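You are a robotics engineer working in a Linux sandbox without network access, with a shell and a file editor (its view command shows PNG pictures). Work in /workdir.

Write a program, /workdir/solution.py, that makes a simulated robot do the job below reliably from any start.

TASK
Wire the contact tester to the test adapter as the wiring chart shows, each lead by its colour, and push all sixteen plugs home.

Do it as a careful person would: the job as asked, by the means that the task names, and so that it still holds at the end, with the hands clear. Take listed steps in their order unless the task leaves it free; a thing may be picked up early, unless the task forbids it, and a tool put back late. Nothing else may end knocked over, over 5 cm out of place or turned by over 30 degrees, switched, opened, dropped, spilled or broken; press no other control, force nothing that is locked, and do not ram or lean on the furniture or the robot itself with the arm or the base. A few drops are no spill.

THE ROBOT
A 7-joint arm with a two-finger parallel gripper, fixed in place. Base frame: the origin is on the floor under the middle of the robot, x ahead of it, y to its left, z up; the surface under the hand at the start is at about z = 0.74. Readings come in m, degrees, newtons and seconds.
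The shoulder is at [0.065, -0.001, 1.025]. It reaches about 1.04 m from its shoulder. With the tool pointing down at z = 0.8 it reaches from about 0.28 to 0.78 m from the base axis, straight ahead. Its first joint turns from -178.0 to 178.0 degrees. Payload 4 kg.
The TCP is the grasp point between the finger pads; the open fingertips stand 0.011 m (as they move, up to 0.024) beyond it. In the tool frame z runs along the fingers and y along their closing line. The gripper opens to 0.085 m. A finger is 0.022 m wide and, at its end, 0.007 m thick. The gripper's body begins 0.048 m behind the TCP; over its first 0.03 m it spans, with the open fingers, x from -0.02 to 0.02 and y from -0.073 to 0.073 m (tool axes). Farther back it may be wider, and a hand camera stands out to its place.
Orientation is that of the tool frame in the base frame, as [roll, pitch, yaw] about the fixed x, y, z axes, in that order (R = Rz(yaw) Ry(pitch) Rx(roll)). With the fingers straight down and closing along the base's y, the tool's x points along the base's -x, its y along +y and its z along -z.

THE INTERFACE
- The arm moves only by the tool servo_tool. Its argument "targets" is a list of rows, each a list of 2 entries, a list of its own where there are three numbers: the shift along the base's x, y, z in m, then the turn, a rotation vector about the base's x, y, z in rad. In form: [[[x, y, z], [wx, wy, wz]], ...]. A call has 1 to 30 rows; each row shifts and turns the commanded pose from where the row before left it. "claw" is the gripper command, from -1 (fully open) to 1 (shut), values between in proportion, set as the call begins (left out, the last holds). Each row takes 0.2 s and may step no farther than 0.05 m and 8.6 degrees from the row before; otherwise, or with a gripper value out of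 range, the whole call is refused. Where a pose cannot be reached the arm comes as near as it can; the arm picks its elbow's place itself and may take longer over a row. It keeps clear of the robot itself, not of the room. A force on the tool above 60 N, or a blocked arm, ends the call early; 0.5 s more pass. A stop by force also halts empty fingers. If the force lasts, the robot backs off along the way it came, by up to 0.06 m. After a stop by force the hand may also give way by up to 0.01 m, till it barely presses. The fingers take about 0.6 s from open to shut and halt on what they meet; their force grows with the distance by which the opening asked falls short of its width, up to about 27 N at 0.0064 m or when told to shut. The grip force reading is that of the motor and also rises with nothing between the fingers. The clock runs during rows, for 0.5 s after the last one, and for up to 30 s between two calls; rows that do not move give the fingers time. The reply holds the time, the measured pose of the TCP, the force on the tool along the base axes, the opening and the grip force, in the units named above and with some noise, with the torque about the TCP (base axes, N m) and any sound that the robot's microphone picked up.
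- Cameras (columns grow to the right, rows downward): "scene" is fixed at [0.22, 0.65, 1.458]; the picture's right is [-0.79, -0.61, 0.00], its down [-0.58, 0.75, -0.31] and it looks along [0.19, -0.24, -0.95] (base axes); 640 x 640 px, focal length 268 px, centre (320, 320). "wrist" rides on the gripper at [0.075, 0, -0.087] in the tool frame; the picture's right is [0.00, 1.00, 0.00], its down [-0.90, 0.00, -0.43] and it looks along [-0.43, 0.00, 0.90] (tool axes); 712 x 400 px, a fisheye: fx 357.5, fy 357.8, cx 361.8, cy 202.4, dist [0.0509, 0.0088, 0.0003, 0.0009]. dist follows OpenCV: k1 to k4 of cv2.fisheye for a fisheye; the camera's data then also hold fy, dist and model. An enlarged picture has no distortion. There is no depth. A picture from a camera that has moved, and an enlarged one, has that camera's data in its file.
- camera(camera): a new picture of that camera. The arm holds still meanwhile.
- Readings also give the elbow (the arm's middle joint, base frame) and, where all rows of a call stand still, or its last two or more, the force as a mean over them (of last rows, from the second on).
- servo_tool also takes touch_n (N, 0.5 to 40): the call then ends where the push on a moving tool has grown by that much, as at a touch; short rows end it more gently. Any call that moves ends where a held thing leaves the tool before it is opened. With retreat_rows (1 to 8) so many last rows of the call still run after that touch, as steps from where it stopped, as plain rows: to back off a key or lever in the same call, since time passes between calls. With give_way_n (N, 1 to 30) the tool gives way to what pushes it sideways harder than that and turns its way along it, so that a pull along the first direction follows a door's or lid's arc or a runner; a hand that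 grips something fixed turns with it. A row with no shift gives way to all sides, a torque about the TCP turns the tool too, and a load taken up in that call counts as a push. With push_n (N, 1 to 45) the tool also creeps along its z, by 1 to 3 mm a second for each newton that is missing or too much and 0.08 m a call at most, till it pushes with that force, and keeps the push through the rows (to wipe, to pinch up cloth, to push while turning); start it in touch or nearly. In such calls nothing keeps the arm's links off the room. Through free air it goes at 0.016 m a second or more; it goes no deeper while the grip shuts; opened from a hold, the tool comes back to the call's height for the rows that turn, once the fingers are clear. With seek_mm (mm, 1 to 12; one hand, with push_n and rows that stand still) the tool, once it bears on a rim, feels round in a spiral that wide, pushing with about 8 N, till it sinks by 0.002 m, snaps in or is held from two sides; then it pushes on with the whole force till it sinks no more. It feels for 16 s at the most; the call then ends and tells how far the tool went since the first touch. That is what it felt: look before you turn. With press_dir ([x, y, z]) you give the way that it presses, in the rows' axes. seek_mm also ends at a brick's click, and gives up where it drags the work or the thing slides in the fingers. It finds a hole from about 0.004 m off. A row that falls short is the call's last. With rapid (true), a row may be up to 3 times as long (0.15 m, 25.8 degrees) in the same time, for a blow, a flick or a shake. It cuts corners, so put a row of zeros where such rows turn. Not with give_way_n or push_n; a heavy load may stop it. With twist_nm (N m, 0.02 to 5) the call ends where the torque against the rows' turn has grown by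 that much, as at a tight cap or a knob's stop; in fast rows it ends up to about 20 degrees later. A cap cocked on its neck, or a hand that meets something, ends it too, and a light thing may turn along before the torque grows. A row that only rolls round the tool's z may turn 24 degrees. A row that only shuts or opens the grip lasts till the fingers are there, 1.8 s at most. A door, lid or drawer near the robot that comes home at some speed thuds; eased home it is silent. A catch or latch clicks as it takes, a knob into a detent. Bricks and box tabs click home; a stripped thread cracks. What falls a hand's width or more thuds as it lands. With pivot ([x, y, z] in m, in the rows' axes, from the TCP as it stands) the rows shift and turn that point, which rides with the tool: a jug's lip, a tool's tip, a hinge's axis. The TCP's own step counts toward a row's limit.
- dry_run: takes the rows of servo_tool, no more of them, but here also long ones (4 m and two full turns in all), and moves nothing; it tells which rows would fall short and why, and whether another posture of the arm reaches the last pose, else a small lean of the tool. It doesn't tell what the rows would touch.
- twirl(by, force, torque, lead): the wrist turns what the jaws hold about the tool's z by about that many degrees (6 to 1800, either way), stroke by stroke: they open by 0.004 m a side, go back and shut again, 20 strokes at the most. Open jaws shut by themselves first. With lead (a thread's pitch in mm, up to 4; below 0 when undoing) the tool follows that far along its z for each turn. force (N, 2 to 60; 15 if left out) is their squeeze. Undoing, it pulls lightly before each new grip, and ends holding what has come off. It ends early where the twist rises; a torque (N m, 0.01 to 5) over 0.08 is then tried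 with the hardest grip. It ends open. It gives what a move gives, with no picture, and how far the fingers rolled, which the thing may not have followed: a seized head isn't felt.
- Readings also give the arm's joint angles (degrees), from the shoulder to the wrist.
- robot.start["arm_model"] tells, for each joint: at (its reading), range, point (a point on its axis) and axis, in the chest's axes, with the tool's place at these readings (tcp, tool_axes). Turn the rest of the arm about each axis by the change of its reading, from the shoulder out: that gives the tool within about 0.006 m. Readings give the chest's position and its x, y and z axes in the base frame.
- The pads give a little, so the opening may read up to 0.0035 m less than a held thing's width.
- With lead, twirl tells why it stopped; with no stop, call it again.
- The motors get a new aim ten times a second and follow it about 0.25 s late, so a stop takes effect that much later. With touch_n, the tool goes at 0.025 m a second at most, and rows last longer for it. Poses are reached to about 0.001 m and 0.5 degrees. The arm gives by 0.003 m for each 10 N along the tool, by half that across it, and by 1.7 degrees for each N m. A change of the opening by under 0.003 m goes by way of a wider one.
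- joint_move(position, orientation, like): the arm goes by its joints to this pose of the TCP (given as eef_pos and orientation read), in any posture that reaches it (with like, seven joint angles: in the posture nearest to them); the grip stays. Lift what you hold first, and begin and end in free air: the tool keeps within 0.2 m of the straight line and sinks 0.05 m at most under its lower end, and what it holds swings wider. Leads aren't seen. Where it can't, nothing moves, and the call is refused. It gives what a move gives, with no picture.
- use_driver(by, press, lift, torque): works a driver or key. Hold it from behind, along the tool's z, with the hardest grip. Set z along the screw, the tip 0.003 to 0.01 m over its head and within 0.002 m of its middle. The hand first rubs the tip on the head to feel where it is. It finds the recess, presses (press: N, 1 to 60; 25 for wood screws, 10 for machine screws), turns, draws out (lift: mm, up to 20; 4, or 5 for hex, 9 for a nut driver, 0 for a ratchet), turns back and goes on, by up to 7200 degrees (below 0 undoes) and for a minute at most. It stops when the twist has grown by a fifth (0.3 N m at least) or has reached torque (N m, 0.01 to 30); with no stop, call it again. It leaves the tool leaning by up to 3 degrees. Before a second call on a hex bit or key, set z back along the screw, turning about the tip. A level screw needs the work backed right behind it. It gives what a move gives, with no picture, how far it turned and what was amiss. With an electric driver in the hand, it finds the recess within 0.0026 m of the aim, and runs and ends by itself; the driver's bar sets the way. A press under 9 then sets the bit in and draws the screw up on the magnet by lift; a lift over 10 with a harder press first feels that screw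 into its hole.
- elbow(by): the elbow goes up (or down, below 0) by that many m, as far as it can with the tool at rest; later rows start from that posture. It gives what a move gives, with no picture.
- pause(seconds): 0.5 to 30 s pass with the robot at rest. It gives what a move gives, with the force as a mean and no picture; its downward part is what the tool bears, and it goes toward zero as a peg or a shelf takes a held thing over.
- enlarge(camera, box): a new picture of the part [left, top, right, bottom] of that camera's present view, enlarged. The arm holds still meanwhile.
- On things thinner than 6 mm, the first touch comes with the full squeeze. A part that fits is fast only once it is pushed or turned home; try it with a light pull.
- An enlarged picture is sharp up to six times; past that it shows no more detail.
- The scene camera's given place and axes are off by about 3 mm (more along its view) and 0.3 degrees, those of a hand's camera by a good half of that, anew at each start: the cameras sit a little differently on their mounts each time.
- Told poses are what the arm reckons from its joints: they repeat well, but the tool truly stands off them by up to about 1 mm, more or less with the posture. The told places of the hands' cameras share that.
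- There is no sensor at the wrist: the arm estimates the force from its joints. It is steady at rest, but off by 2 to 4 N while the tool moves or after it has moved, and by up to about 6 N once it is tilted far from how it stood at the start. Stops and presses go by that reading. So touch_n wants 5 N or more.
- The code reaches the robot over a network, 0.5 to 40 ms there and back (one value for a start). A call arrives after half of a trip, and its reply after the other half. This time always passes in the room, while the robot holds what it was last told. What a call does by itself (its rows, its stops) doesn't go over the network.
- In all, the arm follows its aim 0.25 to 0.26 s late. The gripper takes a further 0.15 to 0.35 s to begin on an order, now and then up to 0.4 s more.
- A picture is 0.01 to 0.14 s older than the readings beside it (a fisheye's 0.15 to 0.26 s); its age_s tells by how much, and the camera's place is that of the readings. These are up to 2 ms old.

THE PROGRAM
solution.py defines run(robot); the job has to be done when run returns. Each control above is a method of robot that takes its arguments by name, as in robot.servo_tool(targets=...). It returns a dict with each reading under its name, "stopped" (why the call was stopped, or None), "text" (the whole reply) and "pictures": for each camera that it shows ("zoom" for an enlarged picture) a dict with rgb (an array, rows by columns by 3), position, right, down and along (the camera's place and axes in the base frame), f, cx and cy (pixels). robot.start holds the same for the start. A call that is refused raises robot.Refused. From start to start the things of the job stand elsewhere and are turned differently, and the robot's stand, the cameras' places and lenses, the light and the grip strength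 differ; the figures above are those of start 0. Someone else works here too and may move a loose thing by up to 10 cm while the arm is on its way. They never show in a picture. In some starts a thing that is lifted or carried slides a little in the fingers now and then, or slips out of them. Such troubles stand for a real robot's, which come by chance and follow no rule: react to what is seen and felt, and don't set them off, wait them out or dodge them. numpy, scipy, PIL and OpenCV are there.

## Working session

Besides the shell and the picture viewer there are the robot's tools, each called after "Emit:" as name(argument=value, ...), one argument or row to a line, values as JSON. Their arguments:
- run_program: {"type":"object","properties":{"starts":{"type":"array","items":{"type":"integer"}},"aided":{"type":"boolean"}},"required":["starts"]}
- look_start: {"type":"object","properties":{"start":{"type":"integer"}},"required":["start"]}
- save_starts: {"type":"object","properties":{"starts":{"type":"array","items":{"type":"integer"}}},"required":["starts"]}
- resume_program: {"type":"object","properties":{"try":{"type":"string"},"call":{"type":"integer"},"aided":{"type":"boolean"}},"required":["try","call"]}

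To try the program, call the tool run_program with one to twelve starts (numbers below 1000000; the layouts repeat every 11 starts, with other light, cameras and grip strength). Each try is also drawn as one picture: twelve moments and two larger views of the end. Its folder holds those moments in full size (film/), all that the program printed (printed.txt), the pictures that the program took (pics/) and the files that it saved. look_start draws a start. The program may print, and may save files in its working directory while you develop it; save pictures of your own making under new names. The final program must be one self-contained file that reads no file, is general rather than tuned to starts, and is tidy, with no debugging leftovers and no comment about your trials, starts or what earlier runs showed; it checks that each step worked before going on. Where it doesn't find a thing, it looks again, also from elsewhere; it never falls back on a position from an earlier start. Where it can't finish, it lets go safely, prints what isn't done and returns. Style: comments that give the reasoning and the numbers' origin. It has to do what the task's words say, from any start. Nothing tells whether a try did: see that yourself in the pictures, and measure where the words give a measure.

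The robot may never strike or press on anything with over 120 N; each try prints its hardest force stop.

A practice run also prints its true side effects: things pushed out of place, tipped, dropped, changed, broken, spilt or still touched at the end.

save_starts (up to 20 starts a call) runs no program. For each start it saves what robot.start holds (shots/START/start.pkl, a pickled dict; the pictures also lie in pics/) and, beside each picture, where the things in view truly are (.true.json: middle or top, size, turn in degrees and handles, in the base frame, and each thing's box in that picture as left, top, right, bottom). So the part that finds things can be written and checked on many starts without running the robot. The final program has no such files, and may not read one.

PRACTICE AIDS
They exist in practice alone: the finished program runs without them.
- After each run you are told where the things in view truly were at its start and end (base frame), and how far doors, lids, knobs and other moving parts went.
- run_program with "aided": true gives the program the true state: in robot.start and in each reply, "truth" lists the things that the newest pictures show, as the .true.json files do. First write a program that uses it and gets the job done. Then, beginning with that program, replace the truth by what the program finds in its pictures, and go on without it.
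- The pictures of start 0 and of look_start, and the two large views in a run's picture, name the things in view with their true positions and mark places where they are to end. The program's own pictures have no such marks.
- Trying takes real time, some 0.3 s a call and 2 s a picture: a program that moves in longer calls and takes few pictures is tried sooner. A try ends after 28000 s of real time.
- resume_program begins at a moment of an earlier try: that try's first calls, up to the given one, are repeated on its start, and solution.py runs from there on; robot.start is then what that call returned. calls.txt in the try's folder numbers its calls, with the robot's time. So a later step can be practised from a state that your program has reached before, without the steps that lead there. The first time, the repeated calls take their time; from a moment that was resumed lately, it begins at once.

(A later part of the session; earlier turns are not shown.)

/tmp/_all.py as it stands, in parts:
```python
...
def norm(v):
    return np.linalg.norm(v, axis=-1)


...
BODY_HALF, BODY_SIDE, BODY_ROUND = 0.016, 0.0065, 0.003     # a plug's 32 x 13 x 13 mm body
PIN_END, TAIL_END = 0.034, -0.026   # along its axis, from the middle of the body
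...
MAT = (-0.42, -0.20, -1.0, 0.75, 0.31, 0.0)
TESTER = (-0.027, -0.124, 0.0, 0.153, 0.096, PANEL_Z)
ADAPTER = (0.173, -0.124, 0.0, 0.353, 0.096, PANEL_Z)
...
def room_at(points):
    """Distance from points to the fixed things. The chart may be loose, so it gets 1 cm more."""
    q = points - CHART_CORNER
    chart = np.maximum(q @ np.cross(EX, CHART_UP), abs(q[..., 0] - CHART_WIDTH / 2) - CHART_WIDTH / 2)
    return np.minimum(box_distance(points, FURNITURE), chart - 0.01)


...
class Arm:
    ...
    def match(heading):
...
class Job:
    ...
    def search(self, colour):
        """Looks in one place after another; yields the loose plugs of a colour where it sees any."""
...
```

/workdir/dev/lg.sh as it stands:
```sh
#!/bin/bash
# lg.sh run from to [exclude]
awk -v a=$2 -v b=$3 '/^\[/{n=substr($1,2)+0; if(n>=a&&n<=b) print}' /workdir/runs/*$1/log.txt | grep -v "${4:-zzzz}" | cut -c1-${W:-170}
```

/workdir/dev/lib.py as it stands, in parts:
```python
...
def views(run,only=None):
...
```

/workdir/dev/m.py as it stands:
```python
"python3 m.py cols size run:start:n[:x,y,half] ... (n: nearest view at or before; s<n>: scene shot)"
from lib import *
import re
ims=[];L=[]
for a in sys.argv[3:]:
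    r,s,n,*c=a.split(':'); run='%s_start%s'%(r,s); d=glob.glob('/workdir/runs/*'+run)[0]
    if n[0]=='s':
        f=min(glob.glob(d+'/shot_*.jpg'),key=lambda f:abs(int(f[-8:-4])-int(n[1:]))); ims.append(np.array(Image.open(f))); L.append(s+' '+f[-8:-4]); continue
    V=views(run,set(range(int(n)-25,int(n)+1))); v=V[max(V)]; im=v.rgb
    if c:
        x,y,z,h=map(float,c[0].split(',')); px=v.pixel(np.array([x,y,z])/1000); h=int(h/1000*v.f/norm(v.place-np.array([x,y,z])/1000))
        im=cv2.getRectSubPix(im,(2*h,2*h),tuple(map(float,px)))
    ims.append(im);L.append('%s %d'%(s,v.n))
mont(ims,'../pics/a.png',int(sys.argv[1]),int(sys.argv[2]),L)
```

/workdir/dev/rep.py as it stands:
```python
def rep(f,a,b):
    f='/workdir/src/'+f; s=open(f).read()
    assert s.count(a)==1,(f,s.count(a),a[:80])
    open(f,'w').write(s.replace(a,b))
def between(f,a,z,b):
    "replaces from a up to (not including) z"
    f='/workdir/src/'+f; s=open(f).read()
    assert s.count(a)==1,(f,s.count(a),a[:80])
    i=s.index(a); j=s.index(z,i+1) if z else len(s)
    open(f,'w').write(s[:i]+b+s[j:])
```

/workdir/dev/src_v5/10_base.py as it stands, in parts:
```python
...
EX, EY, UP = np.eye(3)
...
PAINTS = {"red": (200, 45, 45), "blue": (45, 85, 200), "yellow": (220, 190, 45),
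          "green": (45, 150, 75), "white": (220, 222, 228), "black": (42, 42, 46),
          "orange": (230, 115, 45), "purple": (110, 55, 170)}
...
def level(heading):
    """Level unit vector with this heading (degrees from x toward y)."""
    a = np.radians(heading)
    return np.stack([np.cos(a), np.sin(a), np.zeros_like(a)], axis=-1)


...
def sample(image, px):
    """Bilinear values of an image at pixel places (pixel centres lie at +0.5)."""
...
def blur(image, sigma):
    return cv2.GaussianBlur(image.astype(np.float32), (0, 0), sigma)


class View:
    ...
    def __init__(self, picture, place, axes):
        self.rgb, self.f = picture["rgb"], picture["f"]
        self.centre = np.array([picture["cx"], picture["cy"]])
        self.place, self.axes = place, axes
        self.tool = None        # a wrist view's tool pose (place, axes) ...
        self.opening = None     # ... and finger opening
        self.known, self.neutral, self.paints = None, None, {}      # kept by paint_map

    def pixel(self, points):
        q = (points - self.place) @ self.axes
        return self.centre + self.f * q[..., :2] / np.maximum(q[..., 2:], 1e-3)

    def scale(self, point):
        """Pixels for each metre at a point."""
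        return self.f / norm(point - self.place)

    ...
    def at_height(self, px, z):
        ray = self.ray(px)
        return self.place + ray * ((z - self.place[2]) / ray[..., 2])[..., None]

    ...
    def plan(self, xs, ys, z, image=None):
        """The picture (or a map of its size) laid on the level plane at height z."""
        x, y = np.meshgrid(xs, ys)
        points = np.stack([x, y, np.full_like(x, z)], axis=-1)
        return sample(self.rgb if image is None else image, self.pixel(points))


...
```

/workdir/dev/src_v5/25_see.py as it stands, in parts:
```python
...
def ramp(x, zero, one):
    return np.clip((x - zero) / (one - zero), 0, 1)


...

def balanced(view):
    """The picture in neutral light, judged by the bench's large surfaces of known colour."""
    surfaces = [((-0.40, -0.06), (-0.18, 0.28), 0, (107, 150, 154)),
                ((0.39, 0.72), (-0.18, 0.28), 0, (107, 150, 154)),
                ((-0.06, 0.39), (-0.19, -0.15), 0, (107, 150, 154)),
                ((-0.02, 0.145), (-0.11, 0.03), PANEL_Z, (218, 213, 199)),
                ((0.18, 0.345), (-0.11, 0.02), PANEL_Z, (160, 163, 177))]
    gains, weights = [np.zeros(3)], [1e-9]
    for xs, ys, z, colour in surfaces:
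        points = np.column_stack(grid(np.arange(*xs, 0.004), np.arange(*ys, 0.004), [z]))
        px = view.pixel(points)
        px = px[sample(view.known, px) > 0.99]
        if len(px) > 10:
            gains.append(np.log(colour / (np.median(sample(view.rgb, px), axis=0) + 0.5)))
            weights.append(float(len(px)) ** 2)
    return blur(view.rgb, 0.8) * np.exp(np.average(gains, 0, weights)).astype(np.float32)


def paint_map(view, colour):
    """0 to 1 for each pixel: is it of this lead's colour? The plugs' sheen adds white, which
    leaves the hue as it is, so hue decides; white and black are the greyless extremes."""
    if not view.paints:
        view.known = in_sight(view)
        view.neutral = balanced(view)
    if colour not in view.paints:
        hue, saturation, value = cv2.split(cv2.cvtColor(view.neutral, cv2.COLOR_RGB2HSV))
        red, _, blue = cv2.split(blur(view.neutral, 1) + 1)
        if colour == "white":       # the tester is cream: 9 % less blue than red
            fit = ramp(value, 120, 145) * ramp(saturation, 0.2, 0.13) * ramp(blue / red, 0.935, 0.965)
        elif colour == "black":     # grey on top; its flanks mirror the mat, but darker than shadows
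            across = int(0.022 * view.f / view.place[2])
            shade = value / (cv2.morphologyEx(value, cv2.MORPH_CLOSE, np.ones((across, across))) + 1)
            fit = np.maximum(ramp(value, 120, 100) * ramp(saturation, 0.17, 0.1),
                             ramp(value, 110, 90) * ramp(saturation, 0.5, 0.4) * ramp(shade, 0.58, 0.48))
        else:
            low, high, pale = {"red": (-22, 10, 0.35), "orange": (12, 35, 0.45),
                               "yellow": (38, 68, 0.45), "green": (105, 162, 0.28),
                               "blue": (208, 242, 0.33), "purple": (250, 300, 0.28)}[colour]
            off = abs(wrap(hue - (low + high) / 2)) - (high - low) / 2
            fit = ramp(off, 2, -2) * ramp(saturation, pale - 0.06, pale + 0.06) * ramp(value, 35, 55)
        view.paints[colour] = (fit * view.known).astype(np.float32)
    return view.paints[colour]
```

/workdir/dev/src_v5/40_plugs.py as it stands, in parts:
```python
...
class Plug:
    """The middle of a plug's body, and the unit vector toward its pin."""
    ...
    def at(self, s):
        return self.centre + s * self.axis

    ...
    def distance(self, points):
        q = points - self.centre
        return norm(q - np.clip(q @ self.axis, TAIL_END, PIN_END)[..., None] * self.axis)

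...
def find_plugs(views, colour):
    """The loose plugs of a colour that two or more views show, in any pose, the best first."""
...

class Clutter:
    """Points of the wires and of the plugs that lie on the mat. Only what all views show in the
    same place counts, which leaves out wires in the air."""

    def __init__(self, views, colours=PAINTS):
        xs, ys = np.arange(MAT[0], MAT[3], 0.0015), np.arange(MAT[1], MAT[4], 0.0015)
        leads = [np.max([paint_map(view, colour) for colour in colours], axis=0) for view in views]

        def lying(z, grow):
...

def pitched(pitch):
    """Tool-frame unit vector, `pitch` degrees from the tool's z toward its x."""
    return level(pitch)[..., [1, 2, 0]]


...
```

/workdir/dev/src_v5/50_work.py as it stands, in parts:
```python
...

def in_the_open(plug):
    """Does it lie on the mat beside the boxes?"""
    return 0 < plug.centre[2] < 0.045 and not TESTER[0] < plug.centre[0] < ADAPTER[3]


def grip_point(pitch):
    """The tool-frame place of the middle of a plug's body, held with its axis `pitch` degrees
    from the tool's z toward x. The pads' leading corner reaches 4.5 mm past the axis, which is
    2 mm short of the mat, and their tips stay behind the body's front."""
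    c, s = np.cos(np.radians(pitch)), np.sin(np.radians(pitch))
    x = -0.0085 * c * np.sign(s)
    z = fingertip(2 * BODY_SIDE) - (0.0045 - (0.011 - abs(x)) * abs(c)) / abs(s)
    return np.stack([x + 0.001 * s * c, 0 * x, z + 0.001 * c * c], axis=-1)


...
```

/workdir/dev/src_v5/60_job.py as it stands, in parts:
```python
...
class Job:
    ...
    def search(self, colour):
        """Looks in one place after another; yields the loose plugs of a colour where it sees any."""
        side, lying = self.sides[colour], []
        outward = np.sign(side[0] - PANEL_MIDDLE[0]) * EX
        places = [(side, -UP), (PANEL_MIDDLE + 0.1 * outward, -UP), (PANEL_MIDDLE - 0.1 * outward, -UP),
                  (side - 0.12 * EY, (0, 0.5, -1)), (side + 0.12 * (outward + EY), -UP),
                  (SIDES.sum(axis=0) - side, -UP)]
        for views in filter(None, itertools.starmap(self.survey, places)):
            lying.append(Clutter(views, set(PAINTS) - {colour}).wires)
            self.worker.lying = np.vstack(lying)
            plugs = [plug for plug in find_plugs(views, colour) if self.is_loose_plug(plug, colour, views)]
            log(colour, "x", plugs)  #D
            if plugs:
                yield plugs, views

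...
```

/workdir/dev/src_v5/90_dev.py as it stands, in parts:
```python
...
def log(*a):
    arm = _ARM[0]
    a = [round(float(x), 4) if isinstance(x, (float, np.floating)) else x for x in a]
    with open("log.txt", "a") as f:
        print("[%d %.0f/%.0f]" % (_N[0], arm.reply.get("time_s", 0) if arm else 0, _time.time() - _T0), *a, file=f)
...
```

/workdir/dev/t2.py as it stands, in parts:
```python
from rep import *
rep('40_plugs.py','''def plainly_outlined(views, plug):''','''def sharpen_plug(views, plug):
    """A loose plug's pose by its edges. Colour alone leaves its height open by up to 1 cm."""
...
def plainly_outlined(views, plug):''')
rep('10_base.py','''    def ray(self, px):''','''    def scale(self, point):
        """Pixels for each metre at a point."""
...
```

View /workdir/pics/a.png

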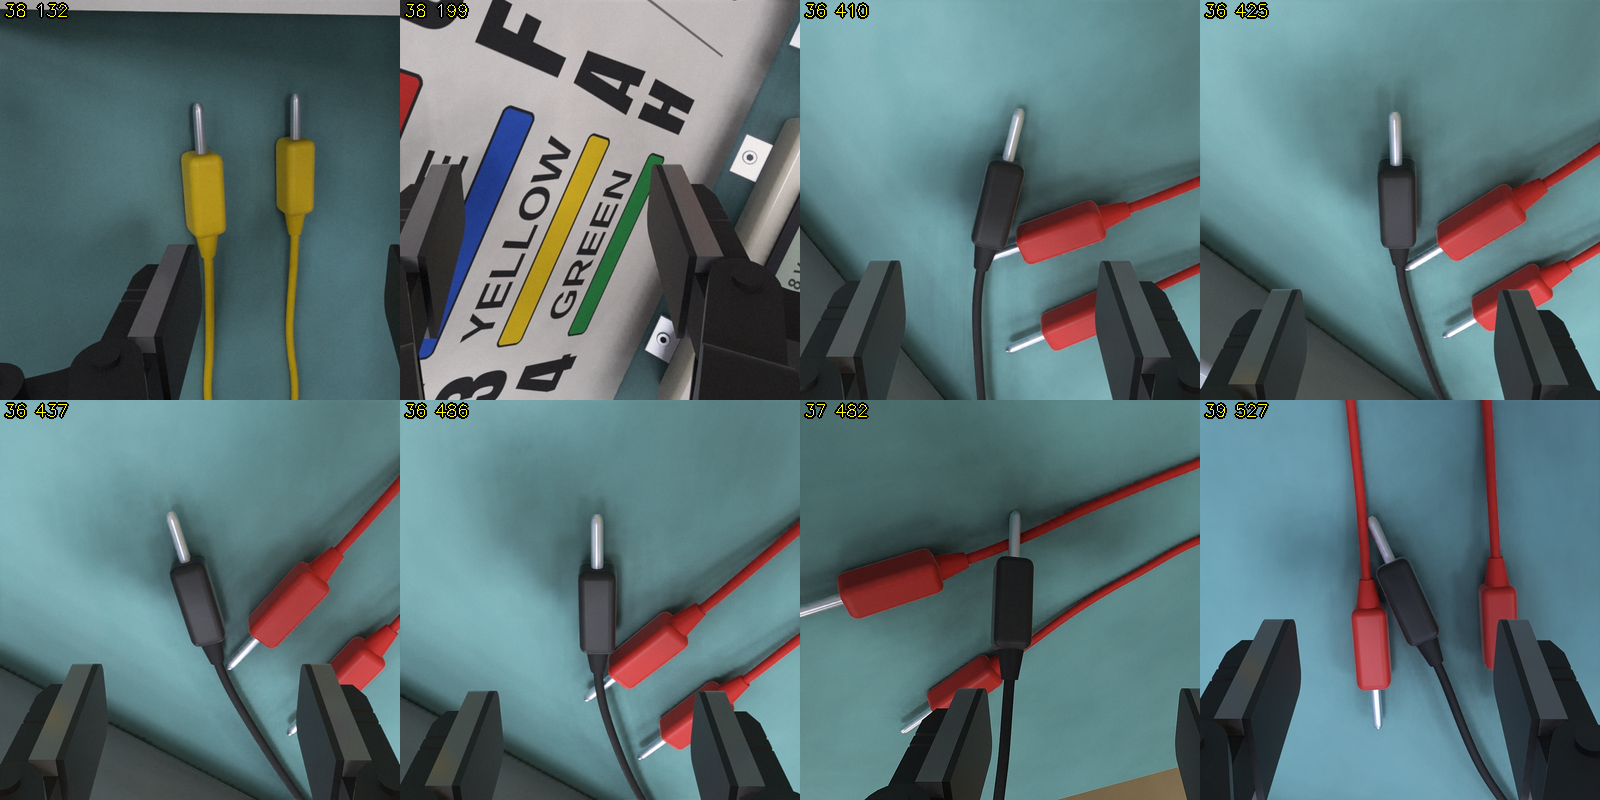

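```bash
cd /workdir/dev; cat > t8.py <<'E'
import re,glob,collections,numpy as np,sys
D=collections.defaultdict(list)
for d in sorted(glob.glob('/workdir/runs/%s*'%sys.argv[1])):
    rest=None
    for l in open(d+'/log.txt'):
        m=re.match(r'\[(\d+) \S+\s+(.*)',l)
        if not m: continue
        t=m[2];w=t.split()
        if w[0]=='haul': rest=np.array(re.findall(r'\[([^\]]*)\]',t)[1].split(),float)*1000
        if len(w)>2 and w[1]=='x' and w[2]!='[]' and rest is not None:
            p=np.array(re.search(r'Plug\(\[([^\]]*)\]',t)[1].split(),float)
            D[w[0]].append('%s:(%.0f,%.0f)%+.0f%+.0f'%(d[-2:],*rest[:2],*(p-rest)[:2])); rest=None
for c in D: print(c,*D[c])
E
python3 t8.py 024; W=200 ./lg.sh 024_start36 407 441 'survey\|stance';  W=200 ./lg.sh 024_start41 242 249 'survey\|stance'; W=200 ./lg.sh 024_start39 337 343 'survey\|stance'
```

```text
purple 27:(470,30)+10-35 33:(490,40)+11-48 34:(470,30)+7-47 35:(470,30)+4-67 36:(470,40)+6-70 37:(450,40)+9-34 38:(470,30)+6-36 39:(470,40)-5-79 40:(450,40)+14-36 41:(450,40)-5-22 42:(450,50)+7-28 43:(470,30)-2-30
yellow 27:(470,30)+14-5 33:(450,40)+24-29 34:(450,40)+8-21 35:(450,30)-3-24 36:(450,40)+18-31 37:(450,70)+4-32 38:(450,40)-11-20 40:(450,40)-23-28 41:(450,40)-0-21 42:(450,50)-2-26 43:(450,30)+9-18
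blue 27:(-170,30)-2-40 33:(-130,30)-9-40 34:(-130,40)-10-48 35:(-130,40)-19-46 36:(-130,40)-17-42 37:(-150,50)+23-41 38:(-170,30)+4-42 39:(-130,30)+18-35 40:(-130,40)+7-38 41:(-130,30)+2-32 42:(-130,40)-9-69 43:(-130,30)-32-39
green 27:(-130,30)+5-18 33:(-130,20)-16-58 34:(-130,40)-41-62 35:(-130,40)-34-67 36:(-130,40)-11-45 37:(-130,50)-35-60 38:(-130,30)-29-38 39:(-130,30)+7-31 40:(-130,40)+7-36 41:(-130,10)-10-28 42:(-130,40)+18-24 43:(-130,30)-40-69
black 27:(470,30)+16-52 33:(450,40)+11-69 34:(470,30)+8-68 35:(450,30)-29-30 36:(450,40)-26-34 36:(470,40)-28-31 37:(450,60)+31-60 38:(470,30)+12-56 39:(450,40)+32-62 40:(450,40)+17-48 41:(450,40)+43-73 42:(450,50)+25-45 43:(450,60)+7-31
white 27:(-130,30)+12-31 33:(-130,30)-16-42 34:(-130,40)-3-42 35:(-130,40)-14-43 36:(-130,40)-11-34 37:(-130,40)+10-31 38:(-130,30)-28-30 40:(-130,40)+9-34 41:(-130,10)-26-27 42:(-130,40)+33-30 43:(-130,30)+225+36 43:(-130,30)-22+10
orange 27:(-130,10)+13-56 33:(-130,10)+2-57 34:(-130,10)-2-50 35:(-130,10)+7-59 36:(-130,10)+10-65 37:(-130,10)-11-62 38:(-130,10)+9-45 39:(-130,20)-9-60 40:(-130,10)-4-71 41:(-130,10)-16-51 42:(-130,10)+11-65 43:(-130,10)-26-31
red 27:(470,30)-2-64 33:(450,30)+25-72 34:(450,60)-3-64 35:(450,10)+11-70 36:(490,-0)-18-52 37:(450,40)-1-70 38:(470,40)-8-57 39:(450,10)+2-46 40:(450,20)+17-73 41:(450,30)+11-56 42:(450,30)-2-69 43:(450,50)+19-55
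[407 938/1210] black x [Plug([424.4   5.9   6.5] h45 up0 s0.76)]
[407 938/1211]   grasp Plug([424.4   5.9   6.5] h45 up0 s0.76) pitch 90 skew -15 lean 0 lift 0.002 ease 1.0 cost 4.8456
[410 946/1216]   sharp Plug([424.4   6.2   6.5] h45 up0 s0.72) Plug([424.1   6.5  10.6] h48 up-14 s0.59)
[410 946/1216]   close Plug([424.1   6.5  10.6] h48 up-14 s0.72) 0.6444
[410 946/1216]   grasp Plug([424.1   6.5  10.6] h48 up-14 s0.72) pitch 75 skew -15 lean 0 lift 0.0 ease 1.0 cost 2.1289
[413 950/1220]   touched 0.005
[415 953/1222]   gripped 0.0 [ 0.0004 -0.0004  0.0063] [-0.5728  0.0494  0.32  ] [ 20.6  45.4  12.4  93.1 -18.8  42.4  19.1] 31.2
[415 953/1222] TROUBLE the fingers don't hold the plug's body
[423 969/1238] black x [Plug([423.3   6.7   6.5] h48 up0 s0.73)]
[423 969/1238]   grasp Plug([423.3   6.7   6.5] h48 up0 s0.73) pitch 100 skew 0 lean 0 lift 0.0 ease 1.0 cost 7.8
[425 974/1243]   sharp Plug([423.3   6.7   6.5] h48 up0 s0.67) Plug([422.4   7.7   5. ] h49 up0 s0.60)
[425 974/1243]   close Plug([422.4   7.7   6.5] h49 up0 s0.67) 0.5653
[425 974/1243]   grasp Plug([422.4   7.7   6.5] h49 up0 s0.67) pitch 100 skew 0 lean 0 lift 0.0 ease 1.0 cost 6.4
[428 978/1248]   touched 0.0066
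[428 978/1248] TROUBLE something lies under the fingers
[435 993/1268] black x [Plug([422.8   8.5   6.5] h49 up0 s0.81)]
[435 993/1268]   grasp Plug([422.8   8.5   6.5] h49 up0 s0.81) pitch 90 skew 15 lean 0 lift 0.002 ease 1.0 cost 10.8456
[437 998/1274]   sharp Plug([422.8   8.5   6.5] h49 up0 s0.72) Plug([421.8   9.3   5.1] h50 up0 s0.61)
[437 998/1274]   close Plug([421.8   9.3   6.5] h50 up0 s0.72) 0.5717
[437 998/1275]   grasp Plug([421.8   9.3   6.5] h50 up0 s0.72) pitch 90 skew 15 lean 0 lift 0.002 ease 1.0 cost 10.1456
[440 1002/1280]   touched 0.0082
[440 1002/1280] TROUBLE something lies under the fingers
[242 528/616] blue x [Plug([-128.1   -2.2    6.5] h149 up0 s0.88)]
[242 528/617]   grasp Plug([-128.1   -2.2    6.5] h149 up0 s0.88) pitch 90 skew 0 lean 0 lift 0.002 ease 1.0 cost 2.5667
[245 534/621]   sharp Plug([-128.1   -2.2    6.5] h148 up0 s0.89) Plug([-127.8   -2.6    5.5] h149 up-0 s0.66)
[245 534/621]   close Plug([-127.8   -2.6    6.5] h149 up0 s0.89) 0.9147
[245 534/621]   grasp Plug([-127.8   -2.6    6.5] h149 up0 s0.89) pitch 90 skew 0 lean 0 lift 0.002 ease 1.0 cost 2.5667
[248 539/624]   touched 0.0077
[248 539/624] TROUBLE something lies under the fingers
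[337 555/719] blue x [Plug([-111.5   -4.8    6.5] h124 up0 s0.84)]
[337 555/719]   grasp Plug([-111.5   -4.8    6.5] h124 up0 s0.84) pitch 90 skew 0 lean 0 lift 0.002 ease 1.0 cost 2.5667
[339 560/723]   sharp Plug([-111.5   -4.8    6.5] h124 up0 s0.84) Plug([-111.2   -5.3    5.6] h124 up-0 s0.66)
[339 560/723]   close Plug([-111.2   -5.3    6.5] h124 up0 s0.84) 0.8603
[339 560/723]   grasp Plug([-111.2   -5.3    6.5] h124 up0 s0.84) pitch 90 skew 0 lean 0 lift 0.002 ease 1.0 cost 2.5667
[342 564/726]   touched 0.0085
[342 564/726] TROUBLE something lies under the fingers
```

```bash
cd /workdir/dev; python3 - <<'E'
from rep import *
# white that is overexposed
rep('25_see.py','''    """The picture in neutral light, judged by the bench's large surfaces of known colour."""''',
'''    """The gains that put a picture in neutral light, judged by the bench's large surfaces."""''')
rep('25_see.py','def balanced(view):','def colour_gains(view):')
rep('25_see.py','    return blur(view.rgb, 0.8) * np.exp(np.average(gains, 0, weights)).astype(np.float32)','    return np.exp(np.average(gains, 0, weights)).astype(np.float32)')
between('25_see.py','''        view.neutral = balanced(view)''','''            fit = ramp(value, 120, 145)''','''        view.gains = colour_gains(view)
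    if colour not in view.paints:
        neutral = blur(view.rgb, 0.8) * view.gains
        if colour == "white":       # the gains would tint what is overexposed
            neutral = np.minimum(neutral, 250 * view.gains.min())
        hue, saturation, value = cv2.split(cv2.cvtColor(neutral, cv2.COLOR_RGB2HSV))
        if colour == "white":       # the tester is cream: 9 % less blue than red
            red, _, blue = cv2.split(blur(neutral, 1) + 1)
''')
rep('10_base.py','self.known, self.neutral, self.paints','self.known, self.gains, self.paints')
# clutter with pins
between('40_plugs.py','class Clutter:','def pitched(','''def in_the_open(points):
    """Do they lie on the mat beside the boxes?"""
    x, z = points[..., 0], points[..., 2]
    return (z > 0) & (z < 0.045) & ((x < TESTER[0]) | (x > ADAPTER[3]))


def lying_points(views, colours, bodies=False):
    """Points of these leads where they lie on the mat, or just of the tops of their plugs' bodies.
    Only what all views show in the same place counts, which leaves out wires in the air."""
    xs, ys = np.arange(MAT[0], MAT[3], 0.0015), np.arange(MAT[1], MAT[4], 0.0015)
    z, grow = (BODY_SIDE, 1) if bodies else (0.002, 2)
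    leads = [view.plan(xs, ys, z, np.max([paint_map(view, colour) for colour in colours], axis=0))
             for view in views]
    lead = np.array([cv2.dilate(image, np.ones((grow, grow))) > 0.5 for image in leads])
    known = np.array([view.plan(xs, ys, z, view.known) > 0.99 for view in views])
    mask = (np.all(lead | ~known, axis=0) & known.any(axis=0)).astype(np.uint8)
    if bodies:
        mask = cv2.morphologyEx(mask, cv2.MORPH_OPEN, cv2.getStructuringElement(cv2.MORPH_ELLIPSE, (7, 7)))
    j, i = np.nonzero(mask[::2, ::2])
    points = np.column_stack([xs[2 * i], ys[2 * j], np.full(len(i), 2 * z - 0.001)])
    return points[room_at(points + 0.01 * UP) > 0.002]


class Clutter:
    """Points of the wires and of the plugs that lie on the mat."""

    def __init__(self, views):
        self.wires = lying_points(views, PAINTS)
        # Pins have no colour to go by, so they are added to the plugs that are recognised.
        pins = [plug.at(np.arange(0.018, PIN_END, 0.002)[:, None]) + 0.002 * UP for colour in PAINTS
                for plug in find_plugs(views, colour)[:2] if in_the_open(plug.centre)]
        self.plugs = np.vstack([lying_points(views, PAINTS, bodies=True)] + pins)

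    def around(self, plug):
        """Wire points and plug points, without those of this plug and of its wire's start."""
        stub = Plug(plug.at(-0.03), plug.axis)
        return [points[(plug.distance(points) > 0.0105) & (stub.distance(points) > 0.007)]
                for points in (self.wires, self.plugs)]


def lies_on(view, upper, lower):
    """Does the lead of one colour interrupt that of another, somewhere on the open mat?"""
    points = view.at_height(np.argwhere(paint_map(view, upper) > 0.8)[:, ::-1] + 0.5, 0.005)
    points = points[in_the_open(points) & (room_at(points) > 0)]
    if not len(points):
        return False
    # In some direction the lower one has to go on for a centimetre on either side.
    arms = np.array([-12, -9, -6, 6, 9, 12])[:, None, None] / 1000 * level(np.arange(0, 180, 10.0))
    lower_seen = sample(paint_map(view, lower), view.pixel(points + arms[:, :, None]))
    area = np.sum(lower_seen.min(axis=0).max(axis=0) > 0.5) / view.scale(points[0]) ** 2
    lies_on.last = area * 1e6  #D
    return area > 0.0015 ** 2       # two wires cross in a patch 3 mm square


''')
between('50_work.py','def in_the_open(plug):','def grip_point','')
import re
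for f in ('50_work.py','60_job.py'):
    p='/workdir/src/'+f; s=open(p).read()
    s=re.sub(r'in_the_open\((plug|twin)\)',r'in_the_open(\1.centre)',s); open(p,'w').write(s)
rep('60_job.py','Clutter(views, set(PAINTS) - {colour}).wires','lying_points(views, set(PAINTS) - {colour})')
E
cat > t9.py <<'E'
from lib import *
import re,time
for run in sorted(glob.glob('/workdir/runs/%s*'%sys.argv[1])):
    L=[];done=collections.Counter()
    for l in open(run+'/log.txt'):
        m=re.match(r'\[(\d+) \S+\s+(.*)',l)
        if not m: continue
        w=m[2].split()
        if w[0]=='RESULT': done[w[1]]+=1
        if len(w)>2 and w[1]=='x' and w[2]!='[]' and done[w[0]]: L.append((int(m[1]),w[0],[c for c in PAINTS if done[c]<2 and c!=w[0]]))
    V=views(run.split('/')[-1],{n-k for n,_,_ in L for k in range(6)})
    for n,c,others in L:
        vs=[V[k] for k in sorted(V) if n-5<=k<=n][-2:]
        for o in others:
            r=[]
            for v in vs: lies_on.last=0; lies_on(v,o,c); r.append(round(lies_on.last,1))
            if max(r)>0.5: print(run[-12:],n,o,'on',c,r,flush=True)
E
(python3 t9.py 023 & python3 t9.py 024; wait)
```

```text
/023_start22 152 black on yellow [0.0, 4.1]
/023_start22 152 orange on yellow [0.5, 2.1]
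/024_start27 194 orange on yellow [0.0, 1.1]
/023_start22 328 green on blue [0.0, 0.6]
/023_start22 410 black on green [0.0, 1.3]
/024_start27 444 red on black [14.1, 4.4]
/023_start22 496 red on black [9.7, 11.8]
/024_start27 444 white on black [34.2, 4.0]
/023_start22 496 white on black [0.0, 35.5]
/023_start22 508 red on black [13.8, 11.1]
/023_start22 508 white on black [31.2, 13.3]
/024_start33 147 black on yellow [2.2, 1.2]
/024_start33 233 red on blue [1.6, 0.0]
/023_start23 166 black on yellow [2.1, 2.0]
/024_start33 233 black on blue [1.9, 0.7]
/024_start33 405 red on black [11.4, 9.1]
/024_start33 405 white on black [0.0, 9.7]
/023_start23 419 red on black [20.5, 22.9]
/023_start23 419 white on black [0.0, 7.2]
/023_start23 503 orange on white [1.6, 1.1]
/024_start34 199 black on yellow [1.4, 2.0]
/023_start24 156 black on yellow [4.6, 2.5]
/024_start34 451 red on black [25.5, 26.3]
/024_start34 451 white on black [0.0, 20.8]
/023_start24 324 black on green [0.6, 0.0]
/023_start24 324 orange on green [0.6, 0.0]
/023_start24 410 red on black [9.7, 5.6]
/023_start24 410 white on black [25.6, 9.7]
/024_start35 154 black on yellow [0.7, 1.9]
/023_start25 153 black on yellow [0.0, 2.2]
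/024_start35 416 red on black [12.5, 15.2]
/023_start25 238 black on blue [3.1, 0.0]
/024_start35 416 white on black [0.0, 5.3]
/024_start35 497 orange on white [0.0, 0.6]
/023_start25 320 orange on green [0.0, 0.6]
/023_start25 406 white on black [34.0, 21.8]
/023_start25 420 red on black [0.7, 0.0]
/023_start25 420 white on black [21.2, 26.3]
/024_start36 67 black on purple [0.0, 0.7]
/024_start36 150 black on yellow [0.8, 0.7]
/024_start36 150 orange on yellow [0.0, 0.6]
/024_start36 407 white on black [4.7, 8.9]
/024_start36 423 red on black [0.0, 0.7]
/024_start36 423 white on black [12.4, 2.5]
/023_start26 162 black on yellow [0.0, 0.7]
/024_start36 435 white on black [0.0, 13.8]
/023_start26 248 red on blue [2.7, 1.6]
/024_start36 448 white on black [2.5, 16.5]
/024_start36 483 red on black [0.0, 5.5]
/024_start36 483 white on black [4.7, 6.8]
/024_start36 544 orange on white [0.5, 1.1]
/023_start26 339 orange on green [1.3, 0.0]
/023_start26 442 red on black [7.9, 0.0]
/023_start26 442 white on black [0.0, 22.4]
/023_start26 453 red on black [0.0, 7.8]
/023_start26 453 white on black [17.8, 2.3]
/024_start37 166 black on yellow [1.3, 1.4]
/024_start37 250 red on blue [2.1, 1.6]
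/024_start37 250 black on blue [1.3, 1.4]
/024_start37 250 orange on blue [0.0, 1.2]
/023_start27 356 black on blue [2.1, 0.0]
/024_start37 479 red on black [27.8, 1.4]
/024_start37 479 white on black [0.0, 10.5]
/024_start37 494 white on black [7.3, 0.0]
/023_start27 543 red on black [28.0, 11.5]
/023_start27 543 white on black [17.6, 2.0]
/024_start38 72 red on purple [0.7, 0.6]
/024_start38 305 black on yellow [1.5, 0.0]
/024_start38 386 red on blue [2.2, 1.7]
/024_start38 386 black on blue [0.7, 0.0]
/023_start28 73 yellow on purple [18.8, 18.7]
/024_start38 399 red on blue [3.3, 3.8]
/023_start28 73 orange on purple [0.6, 0.0]
/024_start38 399 black on blue [3.5, 0.0]
/024_start38 399 orange on blue [0.0, 1.4]
/024_start38 565 white on green [1.5, 0.0]
/024_start38 565 black on green [1.5, 1.4]
/024_start38 679 red on black [25.2, 20.0]
/024_start38 679 white on black [12.5, 2.0]
/023_start28 438 red on black [5.4, 0.0]
/023_start28 438 white on black [6.3, 12.3]
/023_start28 533 white on black [0.0, 2.7]
/024_start39 71 yellow on purple [19.4, 21.5]
/024_start39 71 black on purple [2.8, 1.3]
/024_start39 71 orange on purple [1.7, 0.5]
/023_start29 68 blue on purple [1.1, 0.0]
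/023_start29 255 black on blue [0.0, 2.6]
/023_start29 270 black on blue [4.5, 13.0]
/023_start29 355 orange on green [1.1, 0.6]
/023_start29 442 red on black [11.8, 17.2]
/023_start29 442 white on black [0.0, 11.8]
/024_start40 233 red on blue [0.0, 2.9]
/024_start40 233 black on blue [0.6, 0.0]
/023_start30 76 blue on purple [0.0, 0.6]
/024_start40 402 red on black [11.2, 7.9]
/024_start40 402 white on black [0.0, 20.5]
/023_start30 76 black on purple [0.7, 2.6]
/023_start30 161 black on yellow [0.0, 0.7]
/023_start30 246 black on blue [0.6, 0.0]
/024_start41 70 black on purple [0.7, 1.3]
/023_start30 420 red on black [10.1, 4.0]
/024_start41 242 black on blue [5.0, 0.0]
/024_start41 256 black on blue [0.0, 1.3]
/023_start31 66 black on purple [0.0, 0.6]
/024_start41 436 red on black [18.3, 16.4]
/024_start41 436 white on black [0.0, 6.5]
/023_start31 151 black on yellow [0.0, 2.1]
/023_start31 322 black on green [1.9, 4.8]
/024_start42 67 black on purple [0.0, 2.2]
/023_start31 407 red on black [5.4, 11.2]
/023_start31 407 white on black [0.0, 21.0]
/024_start42 152 black on yellow [0.0, 2.8]
/024_start42 235 black on blue [0.7, 0.0]
/024_start42 320 black on green [0.0, 0.8]
/024_start42 404 red on black [18.8, 17.2]
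/024_start42 404 white on black [0.0, 10.8]
/023_start32 238 white on blue [6.6, 7.8]
/023_start32 238 black on blue [0.6, 0.0]
/023_start32 318 white on green [5.4, 0.6]
/024_start43 71 black on purple [0.0, 0.7]
/023_start32 318 black on green [0.6, 0.0]
/023_start32 408 red on black [206.0, 56.1]
/023_start32 408 white on black [39.3, 14.5]
/024_start43 240 white on blue [9.3, 10.4]
/024_start43 321 orange on green [1.1, 1.7]
/024_start43 475 red on black [5.5, 189.3]
/024_start43 475 white on black [10.9, 10.7]
/023_start38 73 red on purple [0.7, 0.0]
/023_start38 336 black on blue [1.5, 0.0]
/023_start38 508 red on black [22.3, 24.6]
/023_start38 508 white on black [25.0, 4.0]
```

```bash
cd /workdir/dev; python3 - <<'E'
from rep import *
between('40_plugs.py','def lies_on(','def pitched(','''def lies_on(view, upper, lower):
    """Does the lead of one colour interrupt that of another, somewhere on the open mat?"""
    scale = view.scale(view.at_height(view.centre, 0.0))
    top, bottom = (blur(paint_map(view, colour), 0.0007 * scale) for colour in (upper, lower))
    points = view.at_height(np.argwhere(top > 0.7)[:, ::-1] + 0.5, 0.005)
    points = points[in_the_open(points) & (room_at(points) > 0)]
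    # From a crossing, each of them runs on straight to both sides.
    for image, steps in [(top, [-6, -3, 3, 6]), (bottom, [-12, -9, -6, 6, 9, 12])]:
        if len(points):
            arms = np.array(steps)[:, None, None, None] / 1000 * level(np.arange(0, 180, 10.0))[:, None]
            points = points[sample(image, view.pixel(points + arms)).min(axis=0).max(axis=0) > 0.6]
    lies_on.last = len(points) / scale ** 2 * 1e6  #D
    return len(points) > (0.0015 * scale) ** 2      # two wires cross in a patch 3 mm square


''')
E
sed -i 's/if max(r)>0.5/if min(r)>0.3/' t9.py; (python3 t9.py 023 & python3 t9.py 024; wait)
```

```text
/023_start23 419 red on black [8.5, 1.7]
/024_start34 451 red on black [5.7, 1.7]
/023_start24 410 red on black [4.5, 1.1]
/023_start27 543 red on black [0.6, 3.4]
/023_start28 73 yellow on purple [10.8, 8.5]
/024_start38 679 red on black [4.0, 2.9]
/024_start39 71 yellow on purple [11.9, 12.0]
/023_start30 420 red on black [0.6, 2.8]
/024_start41 436 red on black [4.9, 1.1]
/024_start43 240 white on blue [0.6, 3.4]
/023_start38 508 red on black [1.7, 3.4]
```

```bash
cd /workdir/dev; python3 m.py 3 450 023:23:419:470,-20,0,110 024:34:451:470,-20,0,110 024:38:679:470,-20,0,110 023:28:73:470,-20,0,130 024:43:240:-150,0,0,130 023:32:238:-150,0,0,130; python3 picks.py 023_start28 023_start32| sed -n '3,5p' | cut -c1-200
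```

```text
73 purple [456 -26 19] h44 up-2 .89 | y-26 p75 13/.7 13/.79** g-0.25 8
115 yellow [387 36 24] h37 up-39 .89, [396 17 21] h44 up-36 .83 | y18 p45 18/.69 18/.76** g0.0 A
160 yellow [260 -26 56] h180 .81 !163 the plug is no longer where it w
```

View /workdir/pics/a.png

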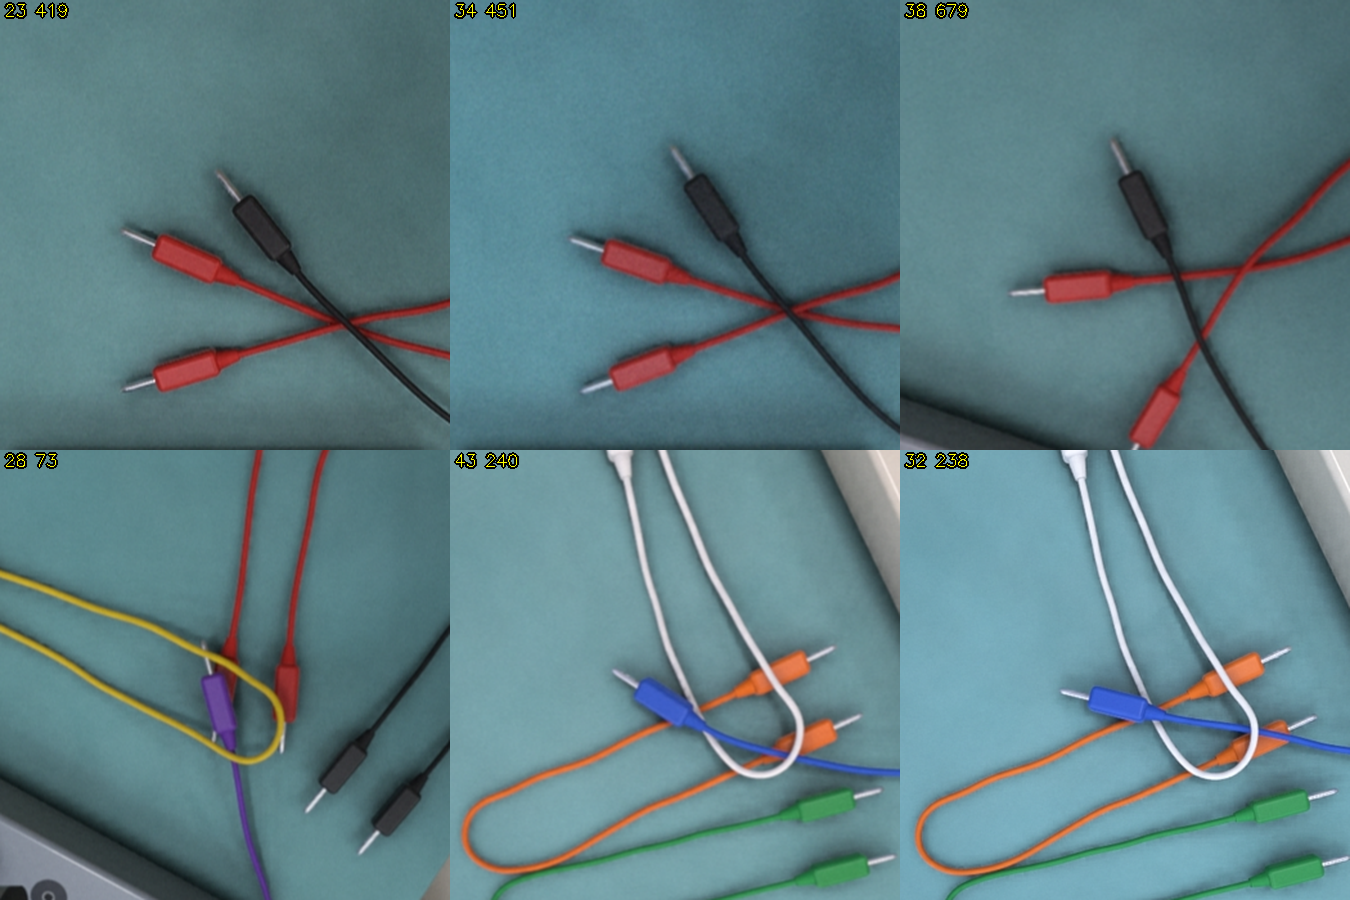

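```bash
cd /workdir/dev; python3 - <<'E'
from rep import *
between('40_plugs.py','def lies_on(','def pitched(','''def lies_on(view, upper, lower):
    """Does the lead of one colour interrupt that of another, somewhere on the open mat?"""
    scale = view.scale(view.at_height(view.centre, 0.0))
    top, bottom = (blur(paint_map(view, colour), 0.0007 * scale) for colour in (upper, lower))
    unlike = [norm(view.rgb * view.gains - PAINTS[colour]) for colour in (upper, lower)]
    points = view.at_height(np.argwhere((top > 0.5) & (unlike[0] < unlike[1]))[:, ::-1] + 0.5, 0.005)
    points = points[in_the_open(points) & (room_at(points) > 0)]
    # From a crossing, each of them runs on straight to both sides.
    for image, steps, least in [(top, [-5, -3, 3, 5], 0.35), (bottom, [-12, -9, -6, 6, 9, 12], 0.6)]:
        if len(points):
            arms = np.array(steps)[:, None, None, None] / 1000 * level(np.arange(0, 180, 10.0))[:, None]
            points = points[sample(image, view.pixel(points + arms)).min(axis=0).max(axis=0) > least]
    lies_on.last = len(points) / scale ** 2 * 1e6  #D
    return len(points) > (0.0015 * scale) ** 2      # two wires cross in a patch 3 mm square


''')
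E
(python3 t9.py 023 & python3 t9.py 024; wait)
python3 - <<'E'
from lib import *
for run,n in [('024_start39',580),('024_start39',717),('024_start36',17),('024_start42',462),('023_start24',17)]:
    V=views(run,set(range(n-5,n+1))); vs=[V[k] for k in sorted(V)][-2:]
    print(run,find_plugs(vs,'white')[:3],vs[0].gains)
E
```

```text
/023_start28 73 yellow on purple [13.6, 10.8]
/024_start38 679 red on black [3.4, 1.1]
/024_start39 71 yellow on purple [17.0, 15.4]
/024_start43 240 white on blue [4.5, 6.8]
/023_start32 408 white on black [4.5, 2.3]
/023_start38 508 red on black [2.3, 1.1]
024_start39 [Plug([-153.6  139.3    6.5] h13 up0 s0.92), Plug([-145.1   99.9    6.5] h12 up0 s0.91), Plug([-133.3   85.3  108. ] h21 up-25 s0.57)] [0.9055 0.8595 0.7809]
024_start39 [Plug([-153.3  138.6    6.5] h13 up0 s0.94), Plug([-144.8   99.4    6.5] h11 up0 s0.94), Plug([-50.9 121.   46.9] h-104 up-37 s0.44)] [0.9264 0.885  0.8042]
024_start36 [] [0.8392 0.8264 0.8041]
024_start42 [Plug([-120.9  148.8    6.5] h5 up0 s0.93), Plug([-118.1  108.8    6.5] h4 up0 s0.93), Plug([-135.7  124.7  112.8] h6 up-27 s0.52)] [0.9186 0.9065 0.8394]
023_start24 [] [0.8672 0.9414 0.9666]
```

```bash
cd /workdir/dev; sed -i 's/if min(r)>0.3/if max(r)>3/' t9.py; (python3 t9.py 023 & python3 t9.py 024; wait)
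cat > t10.py <<'E'
from lib import *
import re
for run in sorted(glob.glob('/workdir/runs/%s*'%sys.argv[1])):
    L=[(int(m[1]),re.findall(r's(0\.\d+)',m[2])) for m in (re.match(r'\[(\d+) \S+\s+white x (\[Plug.*)',l) for l in open(run+'/log.txt')) if m][:2]
    V=views(run.split('/')[-1],{n-k for n,_ in L for k in range(6)})
    print(run[-2:],*[(old,['%.2f'%p.score for p in find_plugs([V[k] for k in sorted(V) if n-5<=k<=n][-2:],'white')[:3]]) for n,old in L])
E
python3 t10.py 024 | tr -d "'"
```

```text
/023_start27 543 white on black [12.5, 0.0]
/023_start28 73 yellow on purple [13.6, 10.8]
/024_start38 679 red on black [3.4, 1.1]
/024_start39 71 yellow on purple [17.0, 15.4]
/023_start32 238 white on blue [0.0, 5.1]
/024_start43 240 white on blue [4.5, 6.8]
/023_start32 408 red on black [66.7, 0.0]
/023_start32 408 white on black [4.5, 2.3]
/024_start43 475 red on black [0.0, 140.4]
27 ([0.90], [0.94, 0.94, 0.58]) ([0.88], [0.88, 0.62, 0.49])
33 ([0.94, 0.93], [0.94, 0.94, 0.56]) ([0.82, 0.65], [0.82, 0.65, 0.58])
34 ([0.93, 0.93], [0.93, 0.93, 0.55]) ([0.74], [0.74, 0.51, 0.49])
35 ([0.93, 0.93], [0.93, 0.93, 0.53]) ([0.83], [0.83, 0.53, 0.53])
36 ([0.94, 0.93], [0.95, 0.94, 0.60]) ([0.64], [0.78, 0.49, 0.41])
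37 ([0.93, 0.93], [0.93, 0.93, 0.51]) ([0.82], [0.82, 0.51, 0.49])
38 ([0.94, 0.94, 0.64], [0.94, 0.94, 0.64]) ([0.74, 0.67], [0.74, 0.67, 0.51])
39 ([0.59], [0.59, 0.52, 0.51]) ([0.59], [0.59, 0.53, 0.47])
40 ([0.86, 0.85], [0.86, 0.85, 0.49]) ([0.68], [0.68, 0.46])
41 ([0.93, 0.93], [0.93, 0.93, 0.52]) ([0.83], [0.83, 0.51, 0.50])
42 ([0.89], [0.93, 0.93, 0.52]) ([0.60], [0.61, 0.43, 0.43])
43 ([0.90, 0.89, 0.51], [0.90, 0.89, 0.51]) ([0.71], [0.71, 0.55, 0.54])
```

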